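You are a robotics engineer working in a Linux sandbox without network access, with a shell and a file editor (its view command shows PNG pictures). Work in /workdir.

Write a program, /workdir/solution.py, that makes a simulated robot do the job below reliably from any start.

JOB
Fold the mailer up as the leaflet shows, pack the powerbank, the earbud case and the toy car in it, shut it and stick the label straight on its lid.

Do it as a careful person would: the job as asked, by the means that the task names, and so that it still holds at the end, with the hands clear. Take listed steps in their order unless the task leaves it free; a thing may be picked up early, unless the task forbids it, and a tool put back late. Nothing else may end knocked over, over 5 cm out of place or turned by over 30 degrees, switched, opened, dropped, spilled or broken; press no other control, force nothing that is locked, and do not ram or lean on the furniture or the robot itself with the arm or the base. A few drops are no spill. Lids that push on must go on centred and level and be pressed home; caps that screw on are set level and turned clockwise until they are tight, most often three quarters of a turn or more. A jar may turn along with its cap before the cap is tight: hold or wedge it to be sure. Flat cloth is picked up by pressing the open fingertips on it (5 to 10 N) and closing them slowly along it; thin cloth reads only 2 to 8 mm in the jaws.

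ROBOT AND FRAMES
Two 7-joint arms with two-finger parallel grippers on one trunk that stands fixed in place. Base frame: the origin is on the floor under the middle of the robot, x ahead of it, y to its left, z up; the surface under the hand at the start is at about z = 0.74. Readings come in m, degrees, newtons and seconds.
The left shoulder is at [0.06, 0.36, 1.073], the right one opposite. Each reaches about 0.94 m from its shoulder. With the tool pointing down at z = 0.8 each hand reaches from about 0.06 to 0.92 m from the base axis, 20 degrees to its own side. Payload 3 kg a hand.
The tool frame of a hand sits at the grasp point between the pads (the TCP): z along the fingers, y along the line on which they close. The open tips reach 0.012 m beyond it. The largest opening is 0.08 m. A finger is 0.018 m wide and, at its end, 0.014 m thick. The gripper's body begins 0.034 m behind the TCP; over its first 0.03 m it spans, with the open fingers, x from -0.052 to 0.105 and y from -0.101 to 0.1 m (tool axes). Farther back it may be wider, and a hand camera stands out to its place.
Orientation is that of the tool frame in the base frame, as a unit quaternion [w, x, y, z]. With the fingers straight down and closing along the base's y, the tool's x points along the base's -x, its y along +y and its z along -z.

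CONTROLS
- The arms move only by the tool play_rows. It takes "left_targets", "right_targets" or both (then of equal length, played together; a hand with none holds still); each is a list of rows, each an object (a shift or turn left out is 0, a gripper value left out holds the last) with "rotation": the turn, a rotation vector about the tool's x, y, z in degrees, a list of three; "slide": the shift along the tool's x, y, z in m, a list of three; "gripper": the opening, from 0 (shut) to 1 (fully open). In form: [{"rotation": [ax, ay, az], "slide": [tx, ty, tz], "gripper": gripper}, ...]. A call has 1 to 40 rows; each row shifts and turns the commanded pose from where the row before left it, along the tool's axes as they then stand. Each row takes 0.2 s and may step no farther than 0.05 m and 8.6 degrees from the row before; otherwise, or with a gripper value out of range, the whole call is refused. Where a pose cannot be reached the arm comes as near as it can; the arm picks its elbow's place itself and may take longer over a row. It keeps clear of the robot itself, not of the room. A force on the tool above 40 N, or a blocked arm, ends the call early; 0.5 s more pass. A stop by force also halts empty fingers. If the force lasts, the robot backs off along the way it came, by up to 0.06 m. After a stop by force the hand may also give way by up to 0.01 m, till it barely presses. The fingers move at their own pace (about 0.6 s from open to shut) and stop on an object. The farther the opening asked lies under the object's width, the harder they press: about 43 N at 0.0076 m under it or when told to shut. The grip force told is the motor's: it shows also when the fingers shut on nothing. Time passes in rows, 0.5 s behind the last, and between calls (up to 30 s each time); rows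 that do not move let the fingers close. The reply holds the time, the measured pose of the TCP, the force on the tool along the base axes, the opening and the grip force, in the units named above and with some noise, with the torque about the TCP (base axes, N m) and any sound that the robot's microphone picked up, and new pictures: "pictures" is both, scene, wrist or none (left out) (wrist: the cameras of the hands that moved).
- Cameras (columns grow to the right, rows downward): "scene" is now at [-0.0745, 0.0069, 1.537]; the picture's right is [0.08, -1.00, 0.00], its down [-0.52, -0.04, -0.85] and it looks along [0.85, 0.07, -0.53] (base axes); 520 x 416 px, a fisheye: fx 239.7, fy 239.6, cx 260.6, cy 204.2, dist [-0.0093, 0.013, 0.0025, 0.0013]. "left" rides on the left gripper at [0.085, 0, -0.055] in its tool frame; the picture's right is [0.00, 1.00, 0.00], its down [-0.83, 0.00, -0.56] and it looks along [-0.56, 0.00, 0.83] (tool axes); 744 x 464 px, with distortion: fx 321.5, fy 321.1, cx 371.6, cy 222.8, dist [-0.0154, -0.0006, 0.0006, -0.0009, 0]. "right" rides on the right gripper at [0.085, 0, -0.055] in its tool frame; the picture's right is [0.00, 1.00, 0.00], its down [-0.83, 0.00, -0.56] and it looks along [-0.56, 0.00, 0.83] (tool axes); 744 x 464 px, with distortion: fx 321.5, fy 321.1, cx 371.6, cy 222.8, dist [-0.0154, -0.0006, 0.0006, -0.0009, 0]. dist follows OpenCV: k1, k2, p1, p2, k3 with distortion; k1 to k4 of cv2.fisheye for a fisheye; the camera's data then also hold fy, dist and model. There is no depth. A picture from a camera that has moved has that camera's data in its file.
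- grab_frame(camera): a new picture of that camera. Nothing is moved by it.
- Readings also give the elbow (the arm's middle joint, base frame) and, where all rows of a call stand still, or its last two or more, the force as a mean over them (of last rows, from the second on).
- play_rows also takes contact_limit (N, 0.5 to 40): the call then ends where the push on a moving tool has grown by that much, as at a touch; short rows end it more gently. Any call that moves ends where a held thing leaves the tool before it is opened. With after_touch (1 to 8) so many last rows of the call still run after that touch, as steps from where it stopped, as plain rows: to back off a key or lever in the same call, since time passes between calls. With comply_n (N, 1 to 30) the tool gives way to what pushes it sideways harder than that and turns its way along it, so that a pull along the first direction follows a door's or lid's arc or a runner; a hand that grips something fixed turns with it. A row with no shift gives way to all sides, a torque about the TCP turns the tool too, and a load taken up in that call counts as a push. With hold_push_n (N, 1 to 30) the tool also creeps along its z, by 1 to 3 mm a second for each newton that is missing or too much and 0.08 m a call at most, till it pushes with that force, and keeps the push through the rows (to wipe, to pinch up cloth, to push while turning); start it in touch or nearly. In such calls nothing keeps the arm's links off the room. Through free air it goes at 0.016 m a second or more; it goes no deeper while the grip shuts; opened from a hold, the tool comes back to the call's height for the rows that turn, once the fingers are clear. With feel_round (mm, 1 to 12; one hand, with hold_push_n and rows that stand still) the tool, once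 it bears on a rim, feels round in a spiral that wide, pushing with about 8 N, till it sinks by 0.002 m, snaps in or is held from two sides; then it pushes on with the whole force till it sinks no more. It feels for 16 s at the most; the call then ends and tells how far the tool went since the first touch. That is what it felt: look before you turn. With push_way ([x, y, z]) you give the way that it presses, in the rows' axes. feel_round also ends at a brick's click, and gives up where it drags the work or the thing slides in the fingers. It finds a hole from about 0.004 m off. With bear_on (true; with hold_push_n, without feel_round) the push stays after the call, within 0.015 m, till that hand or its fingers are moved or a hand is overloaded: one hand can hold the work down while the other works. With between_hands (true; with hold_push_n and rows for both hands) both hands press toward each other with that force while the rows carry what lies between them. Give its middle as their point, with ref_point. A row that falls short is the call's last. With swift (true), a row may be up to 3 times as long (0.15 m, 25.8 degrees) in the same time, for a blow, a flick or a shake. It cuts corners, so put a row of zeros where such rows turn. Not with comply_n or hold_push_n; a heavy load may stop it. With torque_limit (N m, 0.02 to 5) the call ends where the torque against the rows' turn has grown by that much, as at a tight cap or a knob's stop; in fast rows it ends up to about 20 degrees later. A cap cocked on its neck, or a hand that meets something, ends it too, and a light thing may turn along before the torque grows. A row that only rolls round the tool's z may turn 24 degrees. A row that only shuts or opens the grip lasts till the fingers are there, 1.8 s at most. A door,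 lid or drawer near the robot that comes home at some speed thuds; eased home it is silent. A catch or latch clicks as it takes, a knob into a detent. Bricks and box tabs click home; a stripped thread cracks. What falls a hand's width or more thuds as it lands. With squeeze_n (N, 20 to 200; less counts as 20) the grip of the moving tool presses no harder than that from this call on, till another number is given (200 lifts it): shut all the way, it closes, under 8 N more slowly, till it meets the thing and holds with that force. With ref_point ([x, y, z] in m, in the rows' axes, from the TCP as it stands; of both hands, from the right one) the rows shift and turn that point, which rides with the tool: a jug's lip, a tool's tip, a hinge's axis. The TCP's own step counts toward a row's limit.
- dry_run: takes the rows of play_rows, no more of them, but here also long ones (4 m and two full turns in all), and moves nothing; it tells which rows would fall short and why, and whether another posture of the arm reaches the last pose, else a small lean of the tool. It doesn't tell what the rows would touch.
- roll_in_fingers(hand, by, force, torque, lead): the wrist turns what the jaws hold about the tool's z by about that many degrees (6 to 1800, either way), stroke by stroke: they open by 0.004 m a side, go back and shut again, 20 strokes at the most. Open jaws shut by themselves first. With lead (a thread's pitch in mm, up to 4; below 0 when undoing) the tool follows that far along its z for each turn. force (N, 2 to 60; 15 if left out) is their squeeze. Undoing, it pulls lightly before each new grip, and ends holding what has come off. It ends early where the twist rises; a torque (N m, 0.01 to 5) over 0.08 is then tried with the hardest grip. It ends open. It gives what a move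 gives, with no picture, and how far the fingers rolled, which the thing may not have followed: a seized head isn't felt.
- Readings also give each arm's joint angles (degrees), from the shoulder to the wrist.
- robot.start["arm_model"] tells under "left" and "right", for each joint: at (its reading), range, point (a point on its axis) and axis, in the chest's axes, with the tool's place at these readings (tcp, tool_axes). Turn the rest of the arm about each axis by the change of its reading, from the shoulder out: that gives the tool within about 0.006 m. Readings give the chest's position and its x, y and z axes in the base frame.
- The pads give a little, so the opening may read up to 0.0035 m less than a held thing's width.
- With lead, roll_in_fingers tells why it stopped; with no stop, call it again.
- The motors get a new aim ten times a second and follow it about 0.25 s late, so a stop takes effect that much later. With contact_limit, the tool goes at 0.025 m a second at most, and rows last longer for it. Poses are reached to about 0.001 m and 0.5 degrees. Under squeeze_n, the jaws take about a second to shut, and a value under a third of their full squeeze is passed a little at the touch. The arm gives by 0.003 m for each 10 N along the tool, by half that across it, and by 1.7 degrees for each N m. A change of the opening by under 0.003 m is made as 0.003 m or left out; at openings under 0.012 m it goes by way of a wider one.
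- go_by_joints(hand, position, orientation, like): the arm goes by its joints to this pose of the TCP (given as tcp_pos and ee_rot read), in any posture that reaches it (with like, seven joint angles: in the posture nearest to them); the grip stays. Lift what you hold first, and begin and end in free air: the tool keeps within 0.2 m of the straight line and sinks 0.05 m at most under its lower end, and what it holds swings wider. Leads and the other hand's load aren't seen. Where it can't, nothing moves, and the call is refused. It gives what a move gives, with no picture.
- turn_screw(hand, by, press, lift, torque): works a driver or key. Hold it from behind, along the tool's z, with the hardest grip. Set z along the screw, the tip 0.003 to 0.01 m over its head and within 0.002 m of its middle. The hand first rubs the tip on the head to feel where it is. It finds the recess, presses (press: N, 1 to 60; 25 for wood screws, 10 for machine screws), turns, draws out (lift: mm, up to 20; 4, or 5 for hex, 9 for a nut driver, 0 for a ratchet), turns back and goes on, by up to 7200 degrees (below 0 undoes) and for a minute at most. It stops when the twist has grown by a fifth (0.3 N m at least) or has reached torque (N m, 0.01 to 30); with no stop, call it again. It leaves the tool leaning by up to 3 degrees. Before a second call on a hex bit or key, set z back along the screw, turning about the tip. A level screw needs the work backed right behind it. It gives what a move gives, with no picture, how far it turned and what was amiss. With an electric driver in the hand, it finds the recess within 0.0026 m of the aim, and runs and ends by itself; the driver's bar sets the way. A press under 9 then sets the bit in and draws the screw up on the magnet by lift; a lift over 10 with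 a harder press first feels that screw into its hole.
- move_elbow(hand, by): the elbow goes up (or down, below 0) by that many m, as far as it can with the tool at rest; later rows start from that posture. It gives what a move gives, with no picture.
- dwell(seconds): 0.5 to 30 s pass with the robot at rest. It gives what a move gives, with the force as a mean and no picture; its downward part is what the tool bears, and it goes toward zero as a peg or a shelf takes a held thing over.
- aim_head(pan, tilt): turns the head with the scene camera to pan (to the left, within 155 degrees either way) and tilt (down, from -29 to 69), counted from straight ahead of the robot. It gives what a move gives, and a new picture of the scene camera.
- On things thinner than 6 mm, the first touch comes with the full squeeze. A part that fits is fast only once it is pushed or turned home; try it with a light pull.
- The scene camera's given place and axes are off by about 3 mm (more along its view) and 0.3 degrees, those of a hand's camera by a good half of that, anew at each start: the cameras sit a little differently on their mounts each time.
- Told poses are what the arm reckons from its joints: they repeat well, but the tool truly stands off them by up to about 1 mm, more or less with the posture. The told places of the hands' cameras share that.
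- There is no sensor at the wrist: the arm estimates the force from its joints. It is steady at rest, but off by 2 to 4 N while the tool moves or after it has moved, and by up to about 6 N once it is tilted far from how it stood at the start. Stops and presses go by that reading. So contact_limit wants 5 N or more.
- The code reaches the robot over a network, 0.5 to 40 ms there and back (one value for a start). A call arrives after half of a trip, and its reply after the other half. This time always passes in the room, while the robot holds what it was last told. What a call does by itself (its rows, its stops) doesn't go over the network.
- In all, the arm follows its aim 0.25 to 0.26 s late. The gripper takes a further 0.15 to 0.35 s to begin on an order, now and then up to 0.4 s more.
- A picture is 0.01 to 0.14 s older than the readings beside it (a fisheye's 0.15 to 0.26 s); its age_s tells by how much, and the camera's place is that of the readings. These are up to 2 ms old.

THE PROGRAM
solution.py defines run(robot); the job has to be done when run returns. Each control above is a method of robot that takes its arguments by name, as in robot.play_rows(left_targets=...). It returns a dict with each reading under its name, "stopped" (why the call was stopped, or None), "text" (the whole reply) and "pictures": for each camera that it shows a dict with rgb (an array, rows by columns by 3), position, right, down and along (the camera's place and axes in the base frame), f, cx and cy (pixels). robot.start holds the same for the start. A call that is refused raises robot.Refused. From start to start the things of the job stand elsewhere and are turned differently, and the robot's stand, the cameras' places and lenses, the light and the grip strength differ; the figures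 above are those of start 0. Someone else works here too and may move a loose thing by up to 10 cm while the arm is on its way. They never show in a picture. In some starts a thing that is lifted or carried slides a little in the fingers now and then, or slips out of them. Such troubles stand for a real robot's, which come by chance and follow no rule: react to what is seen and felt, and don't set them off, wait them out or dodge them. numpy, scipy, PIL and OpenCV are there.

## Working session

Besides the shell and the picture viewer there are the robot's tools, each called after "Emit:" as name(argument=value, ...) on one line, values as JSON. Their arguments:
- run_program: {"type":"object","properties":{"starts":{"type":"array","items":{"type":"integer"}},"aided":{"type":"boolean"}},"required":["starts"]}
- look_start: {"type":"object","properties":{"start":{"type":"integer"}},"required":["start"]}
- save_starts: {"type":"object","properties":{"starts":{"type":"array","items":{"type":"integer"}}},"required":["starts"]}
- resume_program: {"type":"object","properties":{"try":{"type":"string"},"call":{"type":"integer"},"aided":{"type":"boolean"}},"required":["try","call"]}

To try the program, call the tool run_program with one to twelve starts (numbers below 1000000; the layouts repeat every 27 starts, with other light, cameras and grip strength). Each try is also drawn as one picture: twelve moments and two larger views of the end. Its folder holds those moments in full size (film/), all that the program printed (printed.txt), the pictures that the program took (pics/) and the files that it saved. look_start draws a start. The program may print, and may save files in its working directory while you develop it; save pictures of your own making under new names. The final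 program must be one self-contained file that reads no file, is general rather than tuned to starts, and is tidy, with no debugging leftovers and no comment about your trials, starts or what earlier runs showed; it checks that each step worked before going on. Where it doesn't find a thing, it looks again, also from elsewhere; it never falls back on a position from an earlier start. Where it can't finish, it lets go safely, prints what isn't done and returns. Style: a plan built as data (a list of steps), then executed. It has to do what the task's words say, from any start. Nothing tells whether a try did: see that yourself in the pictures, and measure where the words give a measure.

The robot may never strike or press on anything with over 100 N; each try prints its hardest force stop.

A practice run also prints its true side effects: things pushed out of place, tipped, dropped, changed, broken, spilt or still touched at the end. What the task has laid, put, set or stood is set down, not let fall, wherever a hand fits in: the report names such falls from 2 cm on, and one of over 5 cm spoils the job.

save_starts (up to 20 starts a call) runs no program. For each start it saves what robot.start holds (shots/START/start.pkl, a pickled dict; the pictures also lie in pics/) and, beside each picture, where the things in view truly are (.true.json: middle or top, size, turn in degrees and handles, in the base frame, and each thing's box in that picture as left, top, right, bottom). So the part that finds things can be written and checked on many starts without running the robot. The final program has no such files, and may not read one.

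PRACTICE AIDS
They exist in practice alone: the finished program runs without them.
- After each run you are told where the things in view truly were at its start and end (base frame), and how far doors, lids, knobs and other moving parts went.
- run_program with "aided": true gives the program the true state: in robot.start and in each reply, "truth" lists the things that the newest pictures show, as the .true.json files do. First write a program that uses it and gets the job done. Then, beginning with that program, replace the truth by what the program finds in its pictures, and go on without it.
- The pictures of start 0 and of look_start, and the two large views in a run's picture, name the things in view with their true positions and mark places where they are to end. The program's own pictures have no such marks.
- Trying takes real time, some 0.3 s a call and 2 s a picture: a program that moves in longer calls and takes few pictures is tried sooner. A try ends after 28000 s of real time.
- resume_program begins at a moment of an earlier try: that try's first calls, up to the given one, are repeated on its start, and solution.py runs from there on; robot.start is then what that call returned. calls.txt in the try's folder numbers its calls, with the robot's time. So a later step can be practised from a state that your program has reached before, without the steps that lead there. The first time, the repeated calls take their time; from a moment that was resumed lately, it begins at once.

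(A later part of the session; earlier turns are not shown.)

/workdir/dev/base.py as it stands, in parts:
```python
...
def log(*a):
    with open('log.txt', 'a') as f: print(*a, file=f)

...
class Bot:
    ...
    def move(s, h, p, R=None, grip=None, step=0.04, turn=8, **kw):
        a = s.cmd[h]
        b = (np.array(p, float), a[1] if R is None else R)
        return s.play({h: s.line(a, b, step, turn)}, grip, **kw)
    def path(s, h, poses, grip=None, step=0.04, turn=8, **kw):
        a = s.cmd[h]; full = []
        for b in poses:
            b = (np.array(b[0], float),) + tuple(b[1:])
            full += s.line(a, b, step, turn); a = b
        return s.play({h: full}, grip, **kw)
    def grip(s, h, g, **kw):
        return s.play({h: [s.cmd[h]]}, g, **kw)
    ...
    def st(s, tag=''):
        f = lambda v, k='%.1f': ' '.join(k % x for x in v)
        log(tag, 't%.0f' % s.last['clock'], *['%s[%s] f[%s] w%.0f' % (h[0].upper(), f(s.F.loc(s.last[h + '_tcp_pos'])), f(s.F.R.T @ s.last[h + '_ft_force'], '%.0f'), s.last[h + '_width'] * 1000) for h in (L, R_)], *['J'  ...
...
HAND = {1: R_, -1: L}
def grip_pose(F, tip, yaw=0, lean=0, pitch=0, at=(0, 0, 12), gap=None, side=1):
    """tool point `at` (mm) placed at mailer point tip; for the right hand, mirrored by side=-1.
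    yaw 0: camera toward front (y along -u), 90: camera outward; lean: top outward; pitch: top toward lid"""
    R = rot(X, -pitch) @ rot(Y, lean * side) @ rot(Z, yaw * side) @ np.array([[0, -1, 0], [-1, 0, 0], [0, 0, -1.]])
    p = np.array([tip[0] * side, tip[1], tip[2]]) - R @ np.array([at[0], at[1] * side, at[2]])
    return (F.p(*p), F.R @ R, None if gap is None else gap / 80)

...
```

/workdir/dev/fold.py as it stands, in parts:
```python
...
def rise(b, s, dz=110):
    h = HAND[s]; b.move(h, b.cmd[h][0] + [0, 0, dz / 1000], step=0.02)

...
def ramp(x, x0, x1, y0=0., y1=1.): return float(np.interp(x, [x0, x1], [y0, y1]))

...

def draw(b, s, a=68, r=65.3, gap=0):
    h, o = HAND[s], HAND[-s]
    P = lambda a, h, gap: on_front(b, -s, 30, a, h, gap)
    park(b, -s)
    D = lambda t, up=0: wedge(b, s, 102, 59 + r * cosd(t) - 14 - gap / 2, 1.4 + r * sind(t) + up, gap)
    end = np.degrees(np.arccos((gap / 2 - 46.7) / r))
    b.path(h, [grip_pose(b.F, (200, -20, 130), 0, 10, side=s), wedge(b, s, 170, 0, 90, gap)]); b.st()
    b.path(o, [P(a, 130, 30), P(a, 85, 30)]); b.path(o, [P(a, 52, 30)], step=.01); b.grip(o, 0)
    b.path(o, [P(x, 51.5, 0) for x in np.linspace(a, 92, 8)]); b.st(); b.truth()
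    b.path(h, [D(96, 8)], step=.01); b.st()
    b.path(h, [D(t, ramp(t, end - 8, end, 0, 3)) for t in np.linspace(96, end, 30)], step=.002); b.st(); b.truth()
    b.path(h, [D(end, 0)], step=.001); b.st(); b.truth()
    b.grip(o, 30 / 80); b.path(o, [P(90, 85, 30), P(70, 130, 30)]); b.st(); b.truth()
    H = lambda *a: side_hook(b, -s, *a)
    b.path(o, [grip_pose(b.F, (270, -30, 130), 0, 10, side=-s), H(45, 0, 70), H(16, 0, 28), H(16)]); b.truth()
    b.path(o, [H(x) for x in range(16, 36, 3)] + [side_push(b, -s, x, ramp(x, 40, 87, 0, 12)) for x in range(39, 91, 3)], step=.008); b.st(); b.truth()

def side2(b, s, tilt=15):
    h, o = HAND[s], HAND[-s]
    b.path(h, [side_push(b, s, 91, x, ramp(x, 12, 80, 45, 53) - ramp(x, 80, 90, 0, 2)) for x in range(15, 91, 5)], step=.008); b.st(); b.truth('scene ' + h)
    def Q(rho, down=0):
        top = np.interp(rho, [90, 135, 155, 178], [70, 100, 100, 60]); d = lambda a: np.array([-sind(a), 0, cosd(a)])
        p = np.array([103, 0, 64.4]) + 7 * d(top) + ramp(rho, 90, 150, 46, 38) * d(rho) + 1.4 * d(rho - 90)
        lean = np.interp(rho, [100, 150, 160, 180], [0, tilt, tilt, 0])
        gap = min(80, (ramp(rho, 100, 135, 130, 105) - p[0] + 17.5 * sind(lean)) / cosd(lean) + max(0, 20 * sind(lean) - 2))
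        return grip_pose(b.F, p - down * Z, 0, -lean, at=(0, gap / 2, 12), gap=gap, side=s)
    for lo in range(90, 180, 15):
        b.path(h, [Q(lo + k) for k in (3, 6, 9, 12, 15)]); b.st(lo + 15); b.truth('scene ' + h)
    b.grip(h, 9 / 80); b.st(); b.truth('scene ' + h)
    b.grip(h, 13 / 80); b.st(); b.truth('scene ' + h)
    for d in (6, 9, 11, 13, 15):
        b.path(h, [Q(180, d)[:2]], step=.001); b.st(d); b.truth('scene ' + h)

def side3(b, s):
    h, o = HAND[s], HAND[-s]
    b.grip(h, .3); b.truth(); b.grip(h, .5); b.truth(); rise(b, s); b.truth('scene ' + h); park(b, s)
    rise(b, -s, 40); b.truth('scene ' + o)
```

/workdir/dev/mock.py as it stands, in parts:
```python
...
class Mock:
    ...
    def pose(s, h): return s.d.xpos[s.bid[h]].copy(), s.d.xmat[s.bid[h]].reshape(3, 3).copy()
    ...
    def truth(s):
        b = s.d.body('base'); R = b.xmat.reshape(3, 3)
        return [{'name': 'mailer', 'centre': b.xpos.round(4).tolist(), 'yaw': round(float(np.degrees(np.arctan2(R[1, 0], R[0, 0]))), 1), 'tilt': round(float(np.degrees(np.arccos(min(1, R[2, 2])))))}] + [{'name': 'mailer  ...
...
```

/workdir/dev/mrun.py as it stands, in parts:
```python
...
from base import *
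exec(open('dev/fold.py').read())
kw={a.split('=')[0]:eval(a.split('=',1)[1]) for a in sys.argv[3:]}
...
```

Emit:
resume_program(try="032_start25", call=164, aided=true)

```text
start 25: the program ran to its end; ended at 362 s after 75 calls; force stops 0; side effects: none; picture: runs/033_start25/film.png
truly, at the start (base frame, m): mailer middle [0.426, 0.036, 0.741], turned -91.0 degrees; powerbank middle [0.518, 0.45, 0.75], turned 143.0 degrees; mailer inside top [0.43, 0.036, 0.743], turned -91.0 degrees; earbud case middle [0.543, 0.284, 0.751], turned 46.0 degrees; toy car middle [0.377, 0.463, 0.752], turned 3.0 degrees; label middle [0.57, -0.261, 0.815], turned -58.0 degrees; mailer lid middle [0.605, 0.033, 0.741], turned to -0.0 degrees (shut 90.0, open 0.0); mailer back wall middle [0.516, 0.035, 0.741], turned to -0.0 degrees (shut 90.0, open 0.0); mailer right lid wing middle [0.604, -0.082, 0.741], turned to 0.0 degrees (shut 90.0, open 0.0); mailer right back ear middle [0.513, -0.092, 0.741], turned to 0.0 degrees (shut 90.0, open 0.0); mailer tuck flap middle [0.691, 0.032, 0.741], turned to -0.0 degrees (shut 90.0, open 0.0); mailer left lid wing middle [0.608, 0.148, 0.741], turned to 0.0 degrees (shut 90.0, open 0.0); mailer left back ear middle [0.517, 0.161, 0.741], turned to 0.0 degrees (shut 90.0, open 0.0); mailer right outer wall middle [0.424, -0.099, 0.741], turned to -0.0 degrees (shut 90.0, open 0.0); mailer right wall top middle [0.423, -0.134, 0.741], turned to 0.0 degrees (shut 90.0, open 0.0); label feeder middle [0.604, -0.24, 0.777], turned -58.0 degrees
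truly, at the end (base frame, m): mailer middle [0.443, 0.127, 0.741], turned -86.0 degrees; powerbank middle [0.518, 0.45, 0.75], turned 143.0 degrees; mailer inside top [0.447, 0.127, 0.743], turned -86.0 degrees; earbud case middle [0.543, 0.284, 0.751], turned 46.0 degrees; toy car middle [0.377, 0.463, 0.752], turned 3.0 degrees; label middle [0.57, -0.261, 0.815], turned -58.0 degrees; mailer left front ear middle [0.393, 0.224, 0.778], turned to 89.6 degrees (shut 90.0, open 0.0); mailer left back ear middle [0.483, 0.232, 0.779], turned to 85.8 degrees (shut 90.0, open 0.0); mailer left outer wall middle [0.434, 0.262, 0.742], turned to 0.3 degrees (shut 90.0, open 0.0); mailer left lid wing middle [0.541, 0.249, 0.853], turned to 0.3 degrees (shut 90.0, open 0.0); mailer front wall middle [0.375, 0.122, 0.771], turned to 71.7 degrees (shut 90.0, open 0.0); mailer left wall top middle [0.432, 0.296, 0.742], turned to -0.2 degrees (shut 90.0, open 0.0); mailer back wall middle [0.514, 0.132, 0.771], turned to 67.4 degrees (shut 90.0, open 0.0); mailer lid middle [0.549, 0.134, 0.852], turned to -0.6 degrees (shut 90.0, open 0.0); mailer left inner wall middle [0.429, 0.331, 0.742], turned to 0.2 degrees (shut 90.0, open 0.0); mailer right wall top middle [0.453, -0.015, 0.794], turned to 42.3 degrees (shut 90.0, open 0.0)
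truly, parts that move: mailer lid turns from 90 (shut) to 0 (open) degrees: -0 at the start, -0.6 to -0 on the way, -0.6 at the end; mailer back wall turns from 90 (shut) to 0 (open) degrees: -0 at the start, -0 to 92.3 on the way, 67.4 at the end; mailer right lid wing turns from 90 (shut) to 0 (open) degrees: 0 at the start, -0.9 to 0 on the way, -0.9 at the end; mailer right back ear turns from 90 (shut) to 0 (open) degrees: 0 at the start, 0 to 90.2 on the way, 87 at the end; mailer tuck flap turns from 90 (shut) to 0 (open) degrees: -0 at the start, -0 to 0.7 on the way, 0.7 at the end; mailer left lid wing turns from 90 (shut) to 0 (open) degrees: 0 at the start, 0 to 0.3 on the way, 0.3 at the end; mailer left back ear turns from 90 (shut) to 0 (open) degrees: 0 at the start, 0 to 89.3 on the way, 85.8 at the end; mailer right outer wall turns from 90 (shut) to 0 (open) degrees: -0 at the start, -0 to 90.1 on the way, 51.4 at the end
```

```bash
cd /workdir && ./last 118
```

```text
/workdir/runs/033_start25
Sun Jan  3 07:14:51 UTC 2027
== draw(b,-1) 286.6
     >  BW=56 FW=65 LBE=87 LFE=89 RBE=87 RFE=89 RIW=1 ROW=40 RWT=1 [[0.439, 0.111, 0.741], -90.0, 0]
 t297 L[-171.5 -1.8 98.8] f[2 -0 -0] w0 R[270.5 -20.2 161.8] f[0 -2 -0] w80 Jl[85 -62 -115 154 37 30 35] Jr[33 -5 -4 1
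 t304 L[-171.4 -1.3 98.5] f[2 0 -0] w0 R[30.3 -56.7 52.8] f[1 -2 -1] w3 Jl[86 -62 -115 154 36 30 35] Jr[27 31 25 125 -
     >  FW=91 LBE=87 LFE=89 RBE=87 RFE=89 ROW=40 RWT=1 [[0.44, 0.111, 0.742], -90.0, 0]
 t306 L[-103.4 37.1 83.1] f[1 -1 -1] w0 R[30.3 -56.6 52.9] f[1 -1 -0] w3 Jl[98 -73 -115 149 40 17 33] Jr[27 31 24 125 
 t314 L[-103.1 -1.4 60.2] f[-0 3 6] w0 R[30.6 -57.2 52.5] f[2 -2 -1] w3 Jl[96 -75 -119 152 40 15 28] Jr[27 31 24 125 -
     >  FW=91 LBE=87 LFE=89 RBE=88 RFE=89 ROW=40 [[0.44, 0.111, 0.742], -90.0, 0]
 t315 L[-103.2 -1.7 59.3] f[-1 4 14] w0 R[30.7 -56.9 52.5] f[2 -1 -1] w3 Jl[96 -76 -119 152 40 16 28] Jr[27 31 25 125 
     >  FW=92 LBE=87 LFE=89 RBE=88 RFE=89 ROW=40 [[0.439, 0.111, 0.742], -89.0, 0]
 t318 L[-102.9 -2.0 59.3] f[-1 4 13] w0 R[30.8 -102.7 123.9] f[1 -1 -1] w30 Jl[96 -76 -119 152 40 16 28] Jr[44 15 14 1
     >  BW=92 FW=92 LBE=87 LFE=89 RFE=89 [[0.439, 0.111, 0.741], -90.0, 0]
     >  BW=92 FW=92 LBE=87 LFE=90 RIW=1 RWT=1 [[0.439, 0.111, 0.741], -89.0, 0]
 t331 L[-101.8 -3.8 58.6] f[-1 -2 11] w0 R[150.1 0.1 114.0] f[0 0 -1] w80 Jl[96 -76 -119 153 40 15 28] Jr[39 13 2 142 
     >  FW=92 LBE=89 LFE=116 RIW=3 ROW=82 RWT=4 [[0.444, 0.131, 0.742], -86.0, 0]
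== side2(b,1) 330.6
     >  FW=92 LBE=89 LFE=116 RIW=3 ROW=82 RWT=4 [[0.444, 0.131, 0.742], -86.0, 0]
 t335 L[-82.0 -3.0 58.5] f[-0 -2 10] w0 R[92.5 0.2 82.2] f[3 -1 1] w79 Jl[96 -76 -119 153 40 15 28] Jr[57 26 -10 125 9
     >  LBE=89 LFE=116 RBE=90 RFE=90 RIW=19 ROW=90 RWT=69 [[0.445, 0.131, 0.741], -86.0, 0]
105 t337 L[-82.5 -3.1 58.9] f[-2 -2 12] w0 R[89.4 -0.1 69.0] f[-1 -1 3] w74 Jl[96 -75 -119 153 40 16 28] Jr[58 28 -11 
     >  LBE=89 LFE=116 RBE=90 RFE=90 RIW=35 ROW=90 RWT=70 [[0.445, 0.131, 0.741], -86.0, 0]
120 t339 L[-82.5 -3.1 58.9] f[-2 -2 13] w0 R[86.7 -0.0 60.1] f[-0 -0 1] w58 Jl[96 -75 -119 153 40 16 28] Jr[60 30 -13 
     >  FW=91 LBE=89 LFE=115 RBE=90 RFE=90 RIW=50 ROW=90 RWT=72 [[0.445, 0.131, 0.741], -86.0, 0]
135 t340 L[-82.5 -3.0 58.9] f[-1 -1 12] w0 R[85.6 0.1 52.4] f[-0 -1 1] w44 Jl[96 -75 -119 153 40 16 28] Jr[63 33 -15 1
     >  FW=91 LBE=89 LFE=115 RBE=90 RFE=90 RIW=64 ROW=89 RWT=73 [[0.445, 0.131, 0.741], -86.0, 0]
150 t342 L[-82.5 -3.0 58.9] f[-1 -1 12] w0 R[90.2 0.4 47.9] f[-1 -2 0] w40 Jl[96 -75 -119 153 40 16 28] Jr[65 35 -17 1
     >  FW=91 LBE=89 LFE=115 RBE=89 RFE=90 RIW=76 ROW=89 RWT=74 [[0.445, 0.131, 0.741], -86.0, 0]
165 t343 L[-82.5 -2.9 58.9] f[-2 -1 12] w0 R[94.9 -0.0 43.4] f[-2 -0 -2] w26 Jl[96 -75 -119 153 40 16 28] Jr[63 34 -16
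     >  FW=91 LBE=88 LFE=115 RBE=89 RFE=90 RIW=90 ROW=89 RWT=74 [[0.445, 0.131, 0.741], -86.0, 0]
  ! ['stopped in row 5 (right hand): the held thing left the tool; the commanded pose is now the measured one']
180 t346 L[-82.1 -2.9 60.0] f[-0 1 4] w0 R[99.8 -0.3 42.0] f[-1 -1 -0] w13 Jl[96 -76 -119 153 40 15 28] Jr[54 31 -8 12
     >  FW=91 LBE=88 LFE=113 RBE=90 RFE=90 RIW=106 ROW=90 RWT=68 [[0.444, 0.13, 0.741], -86.0, 0]
  ! ['stopped in row 1 (right hand): the held thing left the tool; the commanded pose is now the measured one']
 t347 L[-82.2 -3.1 60.2] f[-1 0 2] w0 R[100.0 -0.4 41.8] f[0 -1 -1] w9 Jl[95 -75 -119 153 40 15 28] Jr[54 31 -8 125 10
     >  FW=91 LBE=88 LFE=114 RBE=90 RFE=90 RIW=111 ROW=90 RWT=69 [[0.444, 0.131, 0.742], -86.0, 0]
 t348 L[-82.2 -3.2 60.5] f[-1 -0 3] w0 R[100.2 -0.5 41.9] f[1 -1 -0] w12 Jl[95 -75 -119 153 40 15 28] Jr[54 31 -8 125 
     >  LBE=87 LFE=110 RBE=90 RFE=90 RIW=108 ROW=90 RWT=68 [[0.444, 0.129, 0.741], -86.0, 0]
6 t350 L[-82.3 -3.1 60.5] f[-1 -0 3] w0 R[100.4 0.5 36.7] f[0 -1 1] w12 Jl[95 -75 -119 153 40 15 28] Jr[54 31 -8 125 1
     >  LBE=87 LFE=110 RBE=90 RFE=90 RIW=108 ROW=90 RWT=69 [[0.444, 0.129, 0.741], -86.0, 0]
9 t351 L[-82.2 -3.2 60.5] f[-1 -0 3] w0 R[100.3 0.3 34.0] f[1 -2 2] w12 Jl[95 -75 -119 153 40 15 28] Jr[53 32 -8 125 1
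     >  LBE=87 LFE=110 RBE=90 RFE=90 RIW=107 ROW=90 RWT=70 [[0.444, 0.129, 0.741], -86.0, 0]
11 t352 L[-82.2 -3.2 60.4] f[-1 0 2] w0 R[100.2 0.4 33.9] f[2 -3 7] w12 Jl[95 -75 -119 153 40 15 28] Jr[54 32 -8 125 1
     >  LBE=87 LFE=110 RBE=90 RFE=90 RIW=107 ROW=90 RWT=70 [[0.444, 0.129, 0.741], -86.0, 0]
13 t354 L[-82.2 -3.2 60.4] f[-1 0 2] w0 R[100.0 0.6 33.9] f[4 -5 12] w12 Jl[96 -75 -119 153 40 15 28] Jr[54 32 -8 125 
     >  LBE=87 LFE=110 RBE=90 RFE=90 RIW=107 ROW=90 RWT=70 [[0.444, 0.129, 0.741], -86.0, 0]
15 t355 L[-82.1 -3.3 60.4] f[-1 1 2] w0 R[99.9 0.7 33.8] f[5 -7 16] w13 Jl[96 -75 -119 153 40 15 28] Jr[54 32 -8 125 1
     >  LBE=87 LFE=110 RBE=90 RFE=90 RIW=107 ROW=90 RWT=70 [[0.444, 0.129, 0.741], -86.0, 0]
== side3(b,1) 354.9
     >  LBE=87 LFE=110 RBE=90 RFE=90 RIW=107 ROW=90 RWT=70 [[0.444, 0.129, 0.741], -86.0, 0]
     >  FW=90 LBE=87 LFE=110 RBE=89 RFE=90 RIW=100 ROW=89 RWT=68 [[0.444, 0.13, 0.741], -86.0, 0]
     >  FW=90 LBE=87 LFE=110 RBE=89 RFE=90 RIW=92 ROW=89 RWT=68 [[0.444, 0.13, 0.741], -86.0, 0]
     >  FW=89 LBE=86 LFE=106 RBE=87 RFE=89 RIW=62 RWT=42 [[0.443, 0.127, 0.741], -86.0, 0]
     >  BW=67 FW=72 LBE=86 LFE=90 RIW=62 ROW=51 RWT=42 [[0.443, 0.127, 0.741], -86.0, 0]
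```

```bash
cd /workdir && python3 - <<'E'
s=open('dev/fold.py').read()
s=s.replace("(gap / 2 - 46.7)","(gap / 2 - 45)").replace("r=65.3, gap=0","r=66.3, gap=0")
s=s.replace("ramp(t, end - 8, end, 0, 3)","ramp(t, end - 8, end, 0, 1)").replace("    b.path(h, [D(end, 0)], step=.001); b.st(); b.truth()\n","")
s=s.replace('''b.path(o, [P(90, 85, 30), P(70, 130, 30)]); b.st(); b.truth()
''','''b.path(o, [P(90, 85, 30), P(70, 130, 30)]); b.st(); b.truth()
    seat = (b.pose(h)[0][2] - D(end)[0][2]) * 1000
''')
s=s.replace('''H(16, 0, 28), H(16)]); b.truth()
''','''H(16, 0, 28), H(16)]); b.truth()
    b.path(h, [D(end, seat + 3.2)], step=.001); b.st(); b.truth()
    b.path(h, [D(end, seat - 3)], step=.001); b.st(); b.truth()
''')
a=s.index("    b.grip(h, 13 / 80)"); b=s.index("def side3")
s=s[:a]+'''    for d in (4, 7, 10, 12, 14, 16):
        b.path(h, [Q(180, d)[:2]], step=.001); b.st(d); b.truth('scene ' + h)

'''+s[b:]
open('dev/fold.py','w').write(s)
E
dev/mk "draw(b,-1);side2(b,1);side3(b,1)"
```

```text
(no output)
```

Emit:
resume_program(try="032_start25", call=164, aided=true)

```text
start 25: the program ran to its end; ended at 364 s after 77 calls; force stops 0; side effects: none; picture: runs/034_start25/film.png
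truly, at the start (base frame, m): mailer middle [0.426, 0.036, 0.741], turned -91.0 degrees; powerbank middle [0.518, 0.45, 0.75], turned 143.0 degrees; mailer inside top [0.43, 0.036, 0.743], turned -91.0 degrees; earbud case middle [0.543, 0.284, 0.751], turned 46.0 degrees; toy car middle [0.377, 0.463, 0.752], turned 3.0 degrees; label middle [0.57, -0.261, 0.815], turned -58.0 degrees; mailer lid middle [0.605, 0.033, 0.741], turned to -0.0 degrees (shut 90.0, open 0.0); mailer back wall middle [0.516, 0.035, 0.741], turned to -0.0 degrees (shut 90.0, open 0.0); mailer right lid wing middle [0.604, -0.082, 0.741], turned to 0.0 degrees (shut 90.0, open 0.0); mailer right back ear middle [0.513, -0.092, 0.741], turned to 0.0 degrees (shut 90.0, open 0.0); mailer tuck flap middle [0.691, 0.032, 0.741], turned to -0.0 degrees (shut 90.0, open 0.0); mailer left lid wing middle [0.608, 0.148, 0.741], turned to 0.0 degrees (shut 90.0, open 0.0); mailer left back ear middle [0.517, 0.161, 0.741], turned to 0.0 degrees (shut 90.0, open 0.0); mailer right outer wall middle [0.424, -0.099, 0.741], turned to -0.0 degrees (shut 90.0, open 0.0); mailer right wall top middle [0.423, -0.134, 0.741], turned to 0.0 degrees (shut 90.0, open 0.0); label feeder middle [0.604, -0.24, 0.777], turned -58.0 degrees
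truly, at the end (base frame, m): mailer middle [0.44, 0.111, 0.741], turned -90.0 degrees; powerbank middle [0.518, 0.45, 0.75], turned 143.0 degrees; mailer inside top [0.444, 0.111, 0.743], turned -90.0 degrees; earbud case middle [0.543, 0.284, 0.751], turned 46.0 degrees; toy car middle [0.377, 0.463, 0.752], turned 3.0 degrees; label middle [0.57, -0.261, 0.815], turned -58.0 degrees; mailer left front ear middle [0.405, 0.211, 0.773], turned to 88.6 degrees (shut 90.0, open 0.0); mailer left back ear middle [0.476, 0.213, 0.775], turned to 85.0 degrees (shut 90.0, open 0.0); mailer left lid wing middle [0.514, 0.226, 0.862], turned to 0.3 degrees (shut 90.0, open 0.0); mailer left outer wall middle [0.439, 0.246, 0.742], turned to 0.5 degrees (shut 90.0, open 0.0); mailer left wall top middle [0.439, 0.281, 0.742], turned to -0.2 degrees (shut 90.0, open 0.0); mailer lid middle [0.514, 0.111, 0.861], turned to -0.3 degrees (shut 90.0, open 0.0); mailer front wall middle [0.379, 0.11, 0.773], turned to 85.9 degrees (shut 90.0, open 0.0); mailer left inner wall middle [0.439, 0.315, 0.742], turned to 0.2 degrees (shut 90.0, open 0.0); mailer back wall middle [0.503, 0.111, 0.773], turned to 82.8 degrees (shut 90.0, open 0.0); mailer tuck flap middle [0.525, 0.111, 0.946], turned to 0.7 degrees (shut 90.0, open 0.0)
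truly, parts that move: mailer lid turns from 90 (shut) to 0 (open) degrees: -0 at the start, -0.3 to -0 on the way, -0.3 at the end; mailer back wall turns from 90 (shut) to 0 (open) degrees: -0 at the start, -0 to 90.9 on the way, 82.8 at the end; mailer right lid wing turns from 90 (shut) to 0 (open) degrees: 0 at the start, -0.2 to 0 on the way, -0.2 at the end; mailer right back ear turns from 90 (shut) to 0 (open) degrees: 0 at the start, 0 to 90.1 on the way, 89.5 at the end; mailer tuck flap turns from 90 (shut) to 0 (open) degrees: -0 at the start, -0 to 0.7 on the way, 0.7 at the end; mailer left lid wing turns from 90 (shut) to 0 (open) degrees: 0 at the start, 0 to 0.3 on the way, 0.3 at the end; mailer left back ear turns from 90 (shut) to 0 (open) degrees: 0 at the start, 0 to 87.1 on the way, 85 at the end; mailer right outer wall turns from 90 (shut) to 0 (open) degrees: -0 at the start, -0 to 90.4 on the way, 89.8 at the end
```

```bash
cd /workdir && ./last 108
```

```text
/workdir/runs/034_start25
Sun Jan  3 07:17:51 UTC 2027
== draw(b,-1) 286.6
     >  BW=56 FW=65 LBE=87 LFE=89 RBE=87 RFE=89 RIW=1 ROW=40 RWT=1 [[0.439, 0.111, 0.741], -90.0, 0]
 t297 L[-171.5 -1.8 98.8] f[2 -0 -0] w0 R[270.5 -20.2 161.8] f[0 -2 -0] w80 Jl[85 -62 -115 154 37 30 35] Jr[
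 t304 L[-171.4 -1.3 98.5] f[2 0 -0] w0 R[30.3 -56.7 52.8] f[1 -2 -1] w3 Jl[86 -62 -115 154 36 30 35] Jr[27 3
     >  BW=57 FW=91 LBE=87 LFE=89 RBE=87 RFE=89 ROW=40 RWT=1 [[0.44, 0.111, 0.742], -90.0, 0]
 t306 L[-103.7 36.8 84.3] f[1 -1 -2] w0 R[30.3 -56.6 52.9] f[1 -1 -0] w3 Jl[98 -73 -115 149 41 18 33] Jr[27 
 t314 L[-103.3 -0.8 60.8] f[0 1 3] w0 R[30.5 -56.8 52.4] f[0 -1 -1] w3 Jl[96 -75 -119 152 40 16 28] Jr[27 31
     >  BW=91 FW=92 LBE=86 LFE=89 RBE=87 RFE=89 ROW=40 RWT=1 [[0.44, 0.111, 0.742], -90.0, 0]
 t316 L[-103.2 -1.0 60.6] f[1 0 5] w0 R[30.8 -103.6 123.2] f[-0 -0 -2] w30 Jl[96 -75 -119 152 40 16 28] Jr[4
     >  BW=91 FW=91 LBE=86 LFE=89 RBE=87 RFE=89 ROW=40 RWT=1 [[0.44, 0.111, 0.741], -90.0, 0]
     >  BW=91 FW=91 LBE=86 LFE=89 RBE=87 RFE=89 RIW=1 ROW=40 RWT=1 [[0.44, 0.111, 0.741], -90.0, 0]
 t324 L[-103.4 -1.1 63.1] f[2 -0 0] w0 R[233.1 -84.6 25.7] f[0 0 2] w80 Jl[95 -75 -118 153 40 16 28] Jr[23 2
     >  BW=84 FW=85 LBE=85 LFE=89 RBE=87 RFE=89 RIW=1 ROW=40 RWT=1 [[0.44, 0.111, 0.741], -90.0, 0]
 t326 L[-103.0 -1.3 60.4] f[-0 -0 15] w0 R[233.2 -84.7 25.8] f[0 0 2] w80 Jl[96 -75 -119 152 40 16 28] Jr[23
     >  BW=85 FW=86 LBE=87 LFE=90 RBE=87 RFE=89 RIW=1 ROW=40 RWT=1 [[0.44, 0.111, 0.741], -90.0, 0]
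 t334 L[-103.0 -1.4 60.6] f[1 -0 14] w0 R[149.9 0.4 113.7] f[2 -2 -1] w79 Jl[96 -75 -119 152 40 16 28] Jr[39
     >  FW=86 LBE=86 LFE=90 RBE=90 RFE=90 RIW=5 ROW=90 RWT=6 [[0.44, 0.111, 0.742], -90.0, 0]
== side2(b,1) 334.2
     >  FW=86 LBE=86 LFE=90 RBE=90 RFE=90 RIW=5 ROW=90 RWT=6 [[0.44, 0.111, 0.742], -90.0, 0]
 t338 L[-102.7 -2.5 60.6] f[2 1 14] w0 R[92.2 -0.0 82.2] f[1 -0 0] w79 Jl[96 -75 -119 152 40 16 28] Jr[56 23
     >  FW=86 LBE=87 LFE=90 RBE=90 RFE=90 RIW=11 ROW=90 RWT=76 [[0.44, 0.111, 0.741], -90.0, 0]
105 t340 L[-102.8 -2.4 60.5] f[1 0 14] w0 R[88.8 0.3 69.4] f[-1 -0 1] w74 Jl[96 -75 -119 152 40 16 28] Jr[57
     >  BW=85 LBE=87 LFE=90 RBE=89 RFE=89 RIW=10 ROW=89 RWT=93 [[0.44, 0.111, 0.741], -90.0, 0]
120 t341 L[-102.9 -2.7 60.4] f[1 -1 13] w0 R[87.6 -0.2 60.5] f[-0 -1 2] w59 Jl[96 -75 -119 152 40 16 28] Jr[
     >  BW=86 LBE=87 LFE=90 RBE=90 RFE=89 RIW=22 ROW=89 RWT=97 [[0.44, 0.111, 0.741], -90.0, 0]
135 t343 L[-102.9 -2.7 60.4] f[1 -0 13] w0 R[85.4 0.6 52.6] f[-1 -0 0] w44 Jl[96 -75 -119 152 40 16 28] Jr[6
     >  BW=86 FW=86 LBE=87 LFE=90 RBE=89 RFE=89 RIW=36 ROW=89 RWT=98 [[0.44, 0.111, 0.741], -90.0, 0]
150 t344 L[-103.0 -2.7 60.4] f[2 -0 13] w0 R[90.5 0.6 47.8] f[-2 1 -0] w39 Jl[96 -75 -119 152 40 16 28] Jr[6
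     >  BW=86 LBE=86 LFE=90 RBE=89 RFE=89 RIW=51 ROW=89 RWT=97 [[0.44, 0.111, 0.741], -90.0, 0]
165 t346 L[-103.0 -2.5 60.5] f[1 0 14] w0 R[94.2 0.7 44.7] f[-2 -1 1] w23 Jl[96 -75 -119 152 40 16 28] Jr[62
     >  BW=86 FW=86 LBE=86 LFE=90 RBE=90 RFE=90 RIW=78 ROW=90 RWT=86 [[0.44, 0.111, 0.741], -90.0, 0]
180 t348 L[-103.2 -2.4 60.5] f[1 0 14] w0 R[99.6 0.5 43.8] f[-3 -1 4] w11 Jl[96 -75 -119 152 40 16 28] Jr[53
     >  BW=86 LBE=86 LFE=89 RBE=90 RFE=90 RIW=107 ROW=90 RWT=70 [[0.44, 0.111, 0.741], -90.0, 0]
 t348 L[-103.2 -2.4 60.5] f[1 0 14] w0 R[99.6 0.5 43.8] f[-3 -1 4] w11 Jl[96 -75 -119 152 40 16 28] Jr[54 28
     >  BW=86 LBE=86 LFE=89 RBE=90 RFE=90 RIW=107 ROW=90 RWT=70 [[0.44, 0.111, 0.741], -90.0, 0]
4 t350 L[-103.2 -2.4 60.5] f[1 1 13] w0 R[99.2 0.8 41.3] f[0 -1 8] w11 Jl[96 -75 -119 152 40 16 28] Jr[54 29
     >  BW=86 LBE=86 LFE=89 RBE=90 RFE=90 RIW=108 ROW=90 RWT=69 [[0.44, 0.111, 0.741], -90.0, 0]
7 t351 L[-103.1 -2.4 60.5] f[1 1 14] w0 R[99.3 1.1 37.9] f[1 -2 8] w11 Jl[96 -75 -119 152 40 16 28] Jr[53 29
     >  BW=86 LBE=86 LFE=89 RBE=90 RFE=90 RIW=108 ROW=90 RWT=69 [[0.44, 0.111, 0.741], -90.0, 0]
10 t353 L[-103.1 -2.4 60.5] f[1 1 13] w0 R[99.2 1.3 35.4] f[1 -2 8] w11 Jl[96 -75 -119 152 40 16 28] Jr[53 3
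     >  BW=86 LBE=86 LFE=89 RBE=90 RFE=90 RIW=108 ROW=90 RWT=69 [[0.44, 0.111, 0.741], -90.0, 0]
12 t354 L[-103.1 -2.4 60.5] f[1 1 13] w0 R[99.4 1.0 34.0] f[1 -3 11] w11 Jl[96 -75 -119 152 40 16 28] Jr[53 
     >  BW=86 LBE=86 LFE=89 RBE=90 RFE=90 RIW=108 ROW=90 RWT=70 [[0.44, 0.111, 0.741], -90.0, 0]
14 t355 L[-103.1 -2.4 60.5] f[1 1 13] w0 R[99.4 1.1 34.0] f[3 -3 16] w11 Jl[96 -75 -119 152 40 16 28] Jr[53 
     >  BW=86 LBE=86 LFE=89 RBE=90 RFE=90 RIW=108 ROW=90 RWT=70 [[0.44, 0.111, 0.741], -90.0, 0]
16 t356 L[-103.1 -2.5 60.5] f[1 1 13] w0 R[99.4 1.1 33.9] f[4 -4 20] w11 Jl[96 -75 -119 152 40 16 28] Jr[53 
     >  BW=86 LBE=86 LFE=89 RBE=90 RFE=90 RIW=108 ROW=90 RWT=70 [[0.44, 0.111, 0.741], -90.0, 0]
== side3(b,1) 356.3
     >  BW=86 LBE=86 LFE=89 RBE=90 RFE=90 RIW=108 ROW=90 RWT=70 [[0.44, 0.111, 0.741], -90.0, 0]
     >  BW=86 LBE=86 LFE=89 RBE=90 RFE=90 RIW=109 ROW=90 RWT=70 [[0.44, 0.111, 0.741], -90.0, 0]
     >  BW=86 LBE=86 LFE=89 RBE=90 RFE=90 RIW=108 ROW=90 RWT=70 [[0.44, 0.111, 0.741], -90.0, 0]
     >  LBE=86 LFE=89 RBE=90 RFE=90 RIW=108 ROW=90 RWT=70 [[0.44, 0.111, 0.741], -90.0, 0]
     >  BW=83 FW=86 LBE=85 LFE=89 RIW=108 RWT=70 [[0.44, 0.111, 0.741], -90.0, 0]
```

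```bash
cd /workdir && cat >> dev/fold.py <<'E'

def test(b, s=1):
    h = HAND[s]
    b.grip(h, 0); b.st(); b.truth('scene ' + h); log(b.last['text'])
    for k in range(5):
        b.move(h, b.cmd[h][0] - [0, 0, .002], step=.001); b.st(); b.truth('scene ' + h)
    b.grip(h, .5); rise(b, s); T = b.truth('scene ' + h)
    for t in T.values(): log(t)
    b.path(h, [grip_pose(b.F, (60, 0, 110), -60, 0, 0)]); b.truth(h)
E
dev/mk "test"; grep ' 348\.' runs/034_start25/calls.txt
```

```text
209 348.4 s play_rows
210 348.4 s grab_frame
211 348.5 s grab_frame
```

Emit:
resume_program(try="034_start25", call=209, aided=true)

```text
start 25: the program ran to its end; ended at 362 s after 25 calls; force stops 0; side effects: post box left front ear is still touched; post box left back ear is still touched; post box lid is still touched; picture: runs/035_start25/film.png
truly, at the start (base frame, m): mailer middle [0.426, 0.036, 0.741], turned -91.0 degrees; powerbank middle [0.518, 0.45, 0.75], turned 143.0 degrees; mailer inside top [0.43, 0.036, 0.743], turned -91.0 degrees; earbud case middle [0.543, 0.284, 0.751], turned 46.0 degrees; toy car middle [0.377, 0.463, 0.752], turned 3.0 degrees; label middle [0.57, -0.261, 0.815], turned -58.0 degrees; mailer lid middle [0.605, 0.033, 0.741], turned to -0.0 degrees (shut 90.0, open 0.0); mailer back wall middle [0.516, 0.035, 0.741], turned to -0.0 degrees (shut 90.0, open 0.0); mailer right lid wing middle [0.604, -0.082, 0.741], turned to 0.0 degrees (shut 90.0, open 0.0); mailer right back ear middle [0.513, -0.092, 0.741], turned to 0.0 degrees (shut 90.0, open 0.0); mailer tuck flap middle [0.691, 0.032, 0.741], turned to -0.0 degrees (shut 90.0, open 0.0); mailer left lid wing middle [0.608, 0.148, 0.741], turned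 to 0.0 degrees (shut 90.0, open 0.0); mailer left back ear middle [0.517, 0.161, 0.741], turned to 0.0 degrees (shut 90.0, open 0.0); mailer right outer wall middle [0.424, -0.099, 0.741], turned to -0.0 degrees (shut 90.0, open 0.0); mailer right wall top middle [0.423, -0.134, 0.741], turned to 0.0 degrees (shut 90.0, open 0.0); label feeder middle [0.604, -0.24, 0.777], turned -58.0 degrees
truly, at the end (base frame, m): mailer middle [0.44, 0.111, 0.741], turned -90.0 degrees; mailer inside top [0.444, 0.111, 0.743], turned -90.0 degrees; earbud case middle [0.543, 0.284, 0.751], turned 46.0 degrees; toy car middle [0.377, 0.463, 0.752], turned 3.0 degrees; label middle [0.57, -0.261, 0.815], turned -58.0 degrees; mailer left front ear middle [0.405, 0.211, 0.773], turned to 89.4 degrees (shut 90.0, open 0.0); mailer left back ear middle [0.475, 0.213, 0.774], turned to 86.2 degrees (shut 90.0, open 0.0); mailer left outer wall middle [0.439, 0.246, 0.742], turned to 0.5 degrees (shut 90.0, open 0.0); mailer right wall top middle [0.44, 0.011, 0.805], turned to 80.1 degrees (shut 90.0, open 0.0); mailer right inner wall middle [0.44, 0.014, 0.775], turned to 99.2 degrees (shut 90.0, open 0.0); mailer right outer wall middle [0.44, 0.007, 0.773], turned to 89.6 degrees (shut 90.0, open 0.0); mailer right lid wing middle [0.521, -0.004, 0.86], turned to -0.2 degrees (shut 90.0, open 0.0); mailer lid middle [0.521, 0.111, 0.859], turned to -12.9 degrees (shut 90.0, open 0.0); mailer right back ear middle [0.475, 0.011, 0.774], turned to 89.5 degrees (shut 90.0, open 0.0); mailer right front ear middle [0.406, 0.011, 0.773], turned to 89.5 degrees (shut 90.0, open 0.0); mailer left lid wing middle [0.521, 0.226, 0.86], turned to 0.3 degrees (shut 90.0, open 0.0)
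truly, parts that move: mailer lid turns from 90 (shut) to 0 (open) degrees: -0 at the start, -12.9 to -0 on the way, -12.9 at the end; mailer back wall turns from 90 (shut) to 0 (open) degrees: -0 at the start, -0 to 90.9 on the way, 85.9 at the end; mailer right lid wing turns from 90 (shut) to 0 (open) degrees: 0 at the start, -0.2 to 0 on the way, -0.2 at the end; mailer right back ear turns from 90 (shut) to 0 (open) degrees: 0 at the start, 0 to 90.1 on the way, 89.5 at the end; mailer tuck flap turns from 90 (shut) to 0 (open) degrees: -0 at the start, -0 to 0.7 on the way, 0.7 at the end; mailer left lid wing turns from 90 (shut) to 0 (open) degrees: 0 at the start, 0 to 0.3 on the way, 0.3 at the end; mailer left back ear turns from 90 (shut) to 0 (open) degrees: 0 at the start, 0 to 87.1 on the way, 86.2 at the end; mailer right outer wall turns from 90 (shut) to 0 (open) degrees: -0 at the start, -0 to 90.4 on the way, 89.6 at the end
```

```bash
cd /workdir && ./last 330 | grep -v "^left\|^right\|^chest" | cut -c1-330; ls runs/035_start25/pics | tail -3
```

```text
/workdir/runs/035_start25
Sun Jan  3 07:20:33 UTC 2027
== test 348.4
     >  BW=86 LBE=86 LFE=89 RBE=90 RFE=90 RIW=107 ROW=90 RWT=70 [[0.44, 0.111, 0.741], -90.0, 0]
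 t350 L[-102.9 -2.9 60.5] f[1 1 13] w0 R[100.0 0.4 43.8] f[-0 -4 5] w9 Jl[96 -75 -119 152 40 16 28] Jr[54 28 -8 130 9 23 38]
     >  BW=86 LBE=86 LFE=90 RBE=90 RFE=90 RIW=109 ROW=90 RWT=71 [[0.44, 0.111, 0.741], -90.0, 0]
clock: 350.0
head pan, tilt: [3.8, 45.3]
 t351 L[-102.9 -2.8 60.5] f[1 1 13] w0 R[99.9 0.4 43.8] f[1 -3 9] w9 Jl[96 -75 -119 152 40 16 28] Jr[54 28 -8 130 9 23 38]
     >  BW=86 LBE=86 LFE=90 RBE=90 RFE=90 RIW=109 ROW=90 RWT=71 [[0.44, 0.111, 0.741], -90.0, 0]
 t352 L[-102.9 -2.9 60.5] f[1 1 13] w0 R[99.7 0.4 43.8] f[2 -4 14] w9 Jl[96 -75 -119 152 40 16 28] Jr[54 28 -8 130 9 23 38]
     >  BW=86 LBE=86 LFE=90 RBE=90 RFE=90 RIW=109 ROW=90 RWT=71 [[0.44, 0.111, 0.741], -90.0, 0]
 t354 L[-102.9 -2.9 60.5] f[1 1 13] w0 R[99.6 0.4 43.7] f[4 -5 19] w9 Jl[96 -75 -119 152 40 16 28] Jr[54 28 -8 130 9 23 38]
     >  BW=86 LBE=86 LFE=90 RBE=90 RFE=90 RIW=109 ROW=90 RWT=71 [[0.44, 0.111, 0.741], -90.0, 0]
  ! ['heard: click, click']
 t355 L[-102.9 -2.9 60.4] f[2 1 13] w0 R[99.3 0.5 42.5] f[4 -6 21] w10 Jl[96 -75 -119 152 40 16 28] Jr[54 28 -8 130 9 22 38]
     >  BW=86 LBE=86 LFE=90 RBE=90 RFE=90 RIW=101 ROW=90 RWT=80 [[0.44, 0.111, 0.741], -90.0, 0]
 t356 L[-103.0 -2.9 60.4] f[1 1 12] w0 R[99.6 0.7 41.6] f[5 -7 25] w10 Jl[96 -75 -119 152 40 16 28] Jr[54 29 -8 129 9 22 38]
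     >  BW=86 LBE=86 LFE=90 RBE=90 RFE=90 RIW=101 ROW=90 RWT=80 [[0.44, 0.111, 0.741], -90.0, 0]
     >  LBE=86 LFE=89 RBE=90 RFE=90 RIW=99 ROW=90 RWT=80 [[0.44, 0.111, 0.741], -90.0, 0]
{'name': 'mailer', 'centre': [0.44, 0.111, 0.741], 'size': [0.206, 0.118, 0.003], 'yaw': -90.0, 'tilt': 0, 'foot_top_z': [0.74, 0.743]}
{'name': 'mailer inside', 'top': [0.444, 0.111, 0.743], 'size': [0.162, 0.091], 'yaw': -90.0}
{'name': 'earbud case', 'centre': [0.543, 0.284, 0.751], 'size': [0.058, 0.044, 0.023], 'yaw': 46.0, 'tilt': 0, 'foot_top_z': [0.74, 0.763]}
{'name': 'toy car', 'centre': [0.377, 0.463, 0.752], 'size': [0.07, 0.03, 0.024], 'yaw': 3.0, 'tilt': 0, 'foot_top_z': [0.74, 0.763]}
{'name': 'label', 'centre': [0.57, -0.261, 0.815], 'size': [0.062, 0.086, 0.0], 'yaw': -58.0, 'tilt': 0, 'foot_top_z': [0.814, 0.816]}
{'name': 'mailer left front ear', 'centre': [0.405, 0.211, 0.773], 'handles': [[0.426, 0.211, 0.77]], 'moves': 'turns', 'axis': [0.06, 0.0, -1.0], 'pivot': [0.379, 0.211, 0.774], 'now': 89.4, 'shut_open': [90.0, 0.0]}
{'name': 'mailer left back ear', 'centre': [0.475, 0.213, 0.773], 'handles': [[0.454, 0.214, 0.771]], 'moves': 'turns', 'axis': [0.07, 0.0, 1.0], 'pivot': [0.501, 0.211, 0.774], 'now': 86.0, 'shut_open': [90.0, 0.0]}
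{'name': 'mailer left outer wall', 'centre': [0.439, 0.246, 0.742], 'moves': 'turns', 'axis': [1.0, 0.0, 0.0], 'pivot': [0.44, 0.214, 0.741], 'now': 0.5, 'shut_open': [90.0, 0.0]}
{'name': 'mailer right lid wing', 'centre': [0.508, -0.004, 0.862], 'handles': [[0.509, -0.027, 0.874]], 'moves': 'turns', 'axis': [-0.08, 0.0, -1.0], 'pivot': [0.508, 0.019, 0.86], 'now': -0.2, 'shut_open': [90.0, 0.0]}
{'name': 'mailer right wall top', 'centre': [0.44, 0.011, 0.805], 'moves': 'turns', 'axis': [-1.0, 0.0, 0.0], 'pivot': [0.44, 0.007, 0.805], 'now': 80.1, 'shut_open': [90.0, 0.0]}
{'name': 'mailer left lid wing', 'centre': [0.507, 0.226, 0.862], 'handles': [[0.508, 0.249, 0.874]], 'moves': 'turns', 'axis': [0.08, 0.0, 1.0], 'pivot': [0.507, 0.203, 0.86], 'now': 0.3, 'shut_open': [90.0, 0.0]}
{'name': 'mailer right inner wall', 'centre': [0.44, 0.014, 0.775], 'handles': [[0.44, 0.015, 0.751]], 'moves': 'turns', 'axis': [-1.0, 0.0, 0.0], 'pivot': [0.44, 0.014, 0.806], 'now': 99.2, 'shut_open': [90.0, 0.0]}
{'name': 'mailer right outer wall', 'centre': [0.44, 0.007, 0.773], 'moves': 'turns', 'axis': [-1.0, 0.0, 0.0], 'pivot': [0.44, 0.008, 0.742], 'now': 89.6, 'shut_open': [90.0, 0.0]}
{'name': 'mailer right back ear', 'centre': [0.475, 0.011, 0.773], 'handles': [[0.454, 0.011, 0.771]], 'moves': 'turns', 'axis': [-0.07, 0.0, -1.0], 'pivot': [0.502, 0.011, 0.774], 'now': 89.5, 'shut_open': [90.0, 0.0]}
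{'name': 'mailer right front ear', 'centre': [0.406, 0.011, 0.773], 'handles': [[0.427, 0.01, 0.77]], 'moves': 'turns', 'axis': [-0.06, 0.0, 1.0], 'pivot': [0.379, 0.011, 0.774], 'now': 89.5, 'shut_open': [90.0, 0.0]}
{'name': 'mailer lid', 'centre': [0.508, 0.111, 0.862], 'moves': 'turns', 'axis': [0.0, -1.0, 0.0], 'pivot': [0.503, 0.111, 0.804], 'now': -0.3, 'shut_open': [90.0, 0.0]}
     >  LBE=86 LFE=90 L=-13 RBE=90 RFE=90 RIW=99 ROW=90 RWT=80 [[0.44, 0.111, 0.741], -90.0, 0]
274_right.png
276_right.json
276_right.png
```

View /workdir/runs/035_start25/pics/276_right.png

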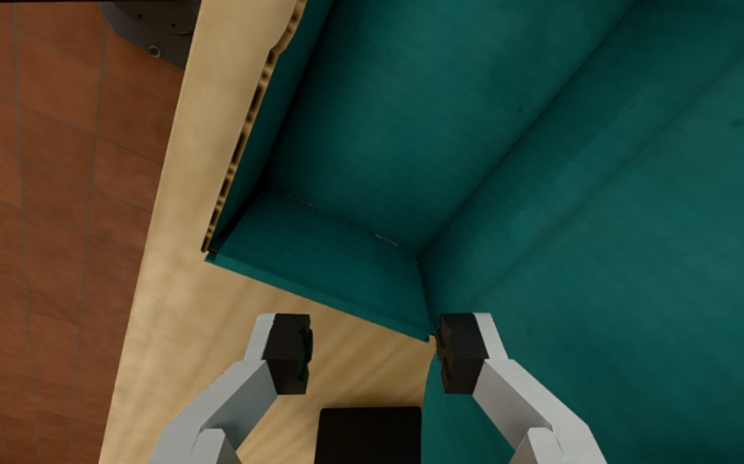

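```bash
cd /workdir
tail -12 runs/035_start25/calls.txt
```

```text
223 354.8 s play_rows
224 354.8 s grab_frame
225 354.8 s grab_frame
226 355.9 s play_rows
227 356.0 s grab_frame
228 356.0 s grab_frame
229 357.6 s play_rows
230 359.3 s play_rows
231 359.4 s grab_frame
232 359.4 s grab_frame
233 361.5 s play_rows
234 361.5 s grab_frame
```

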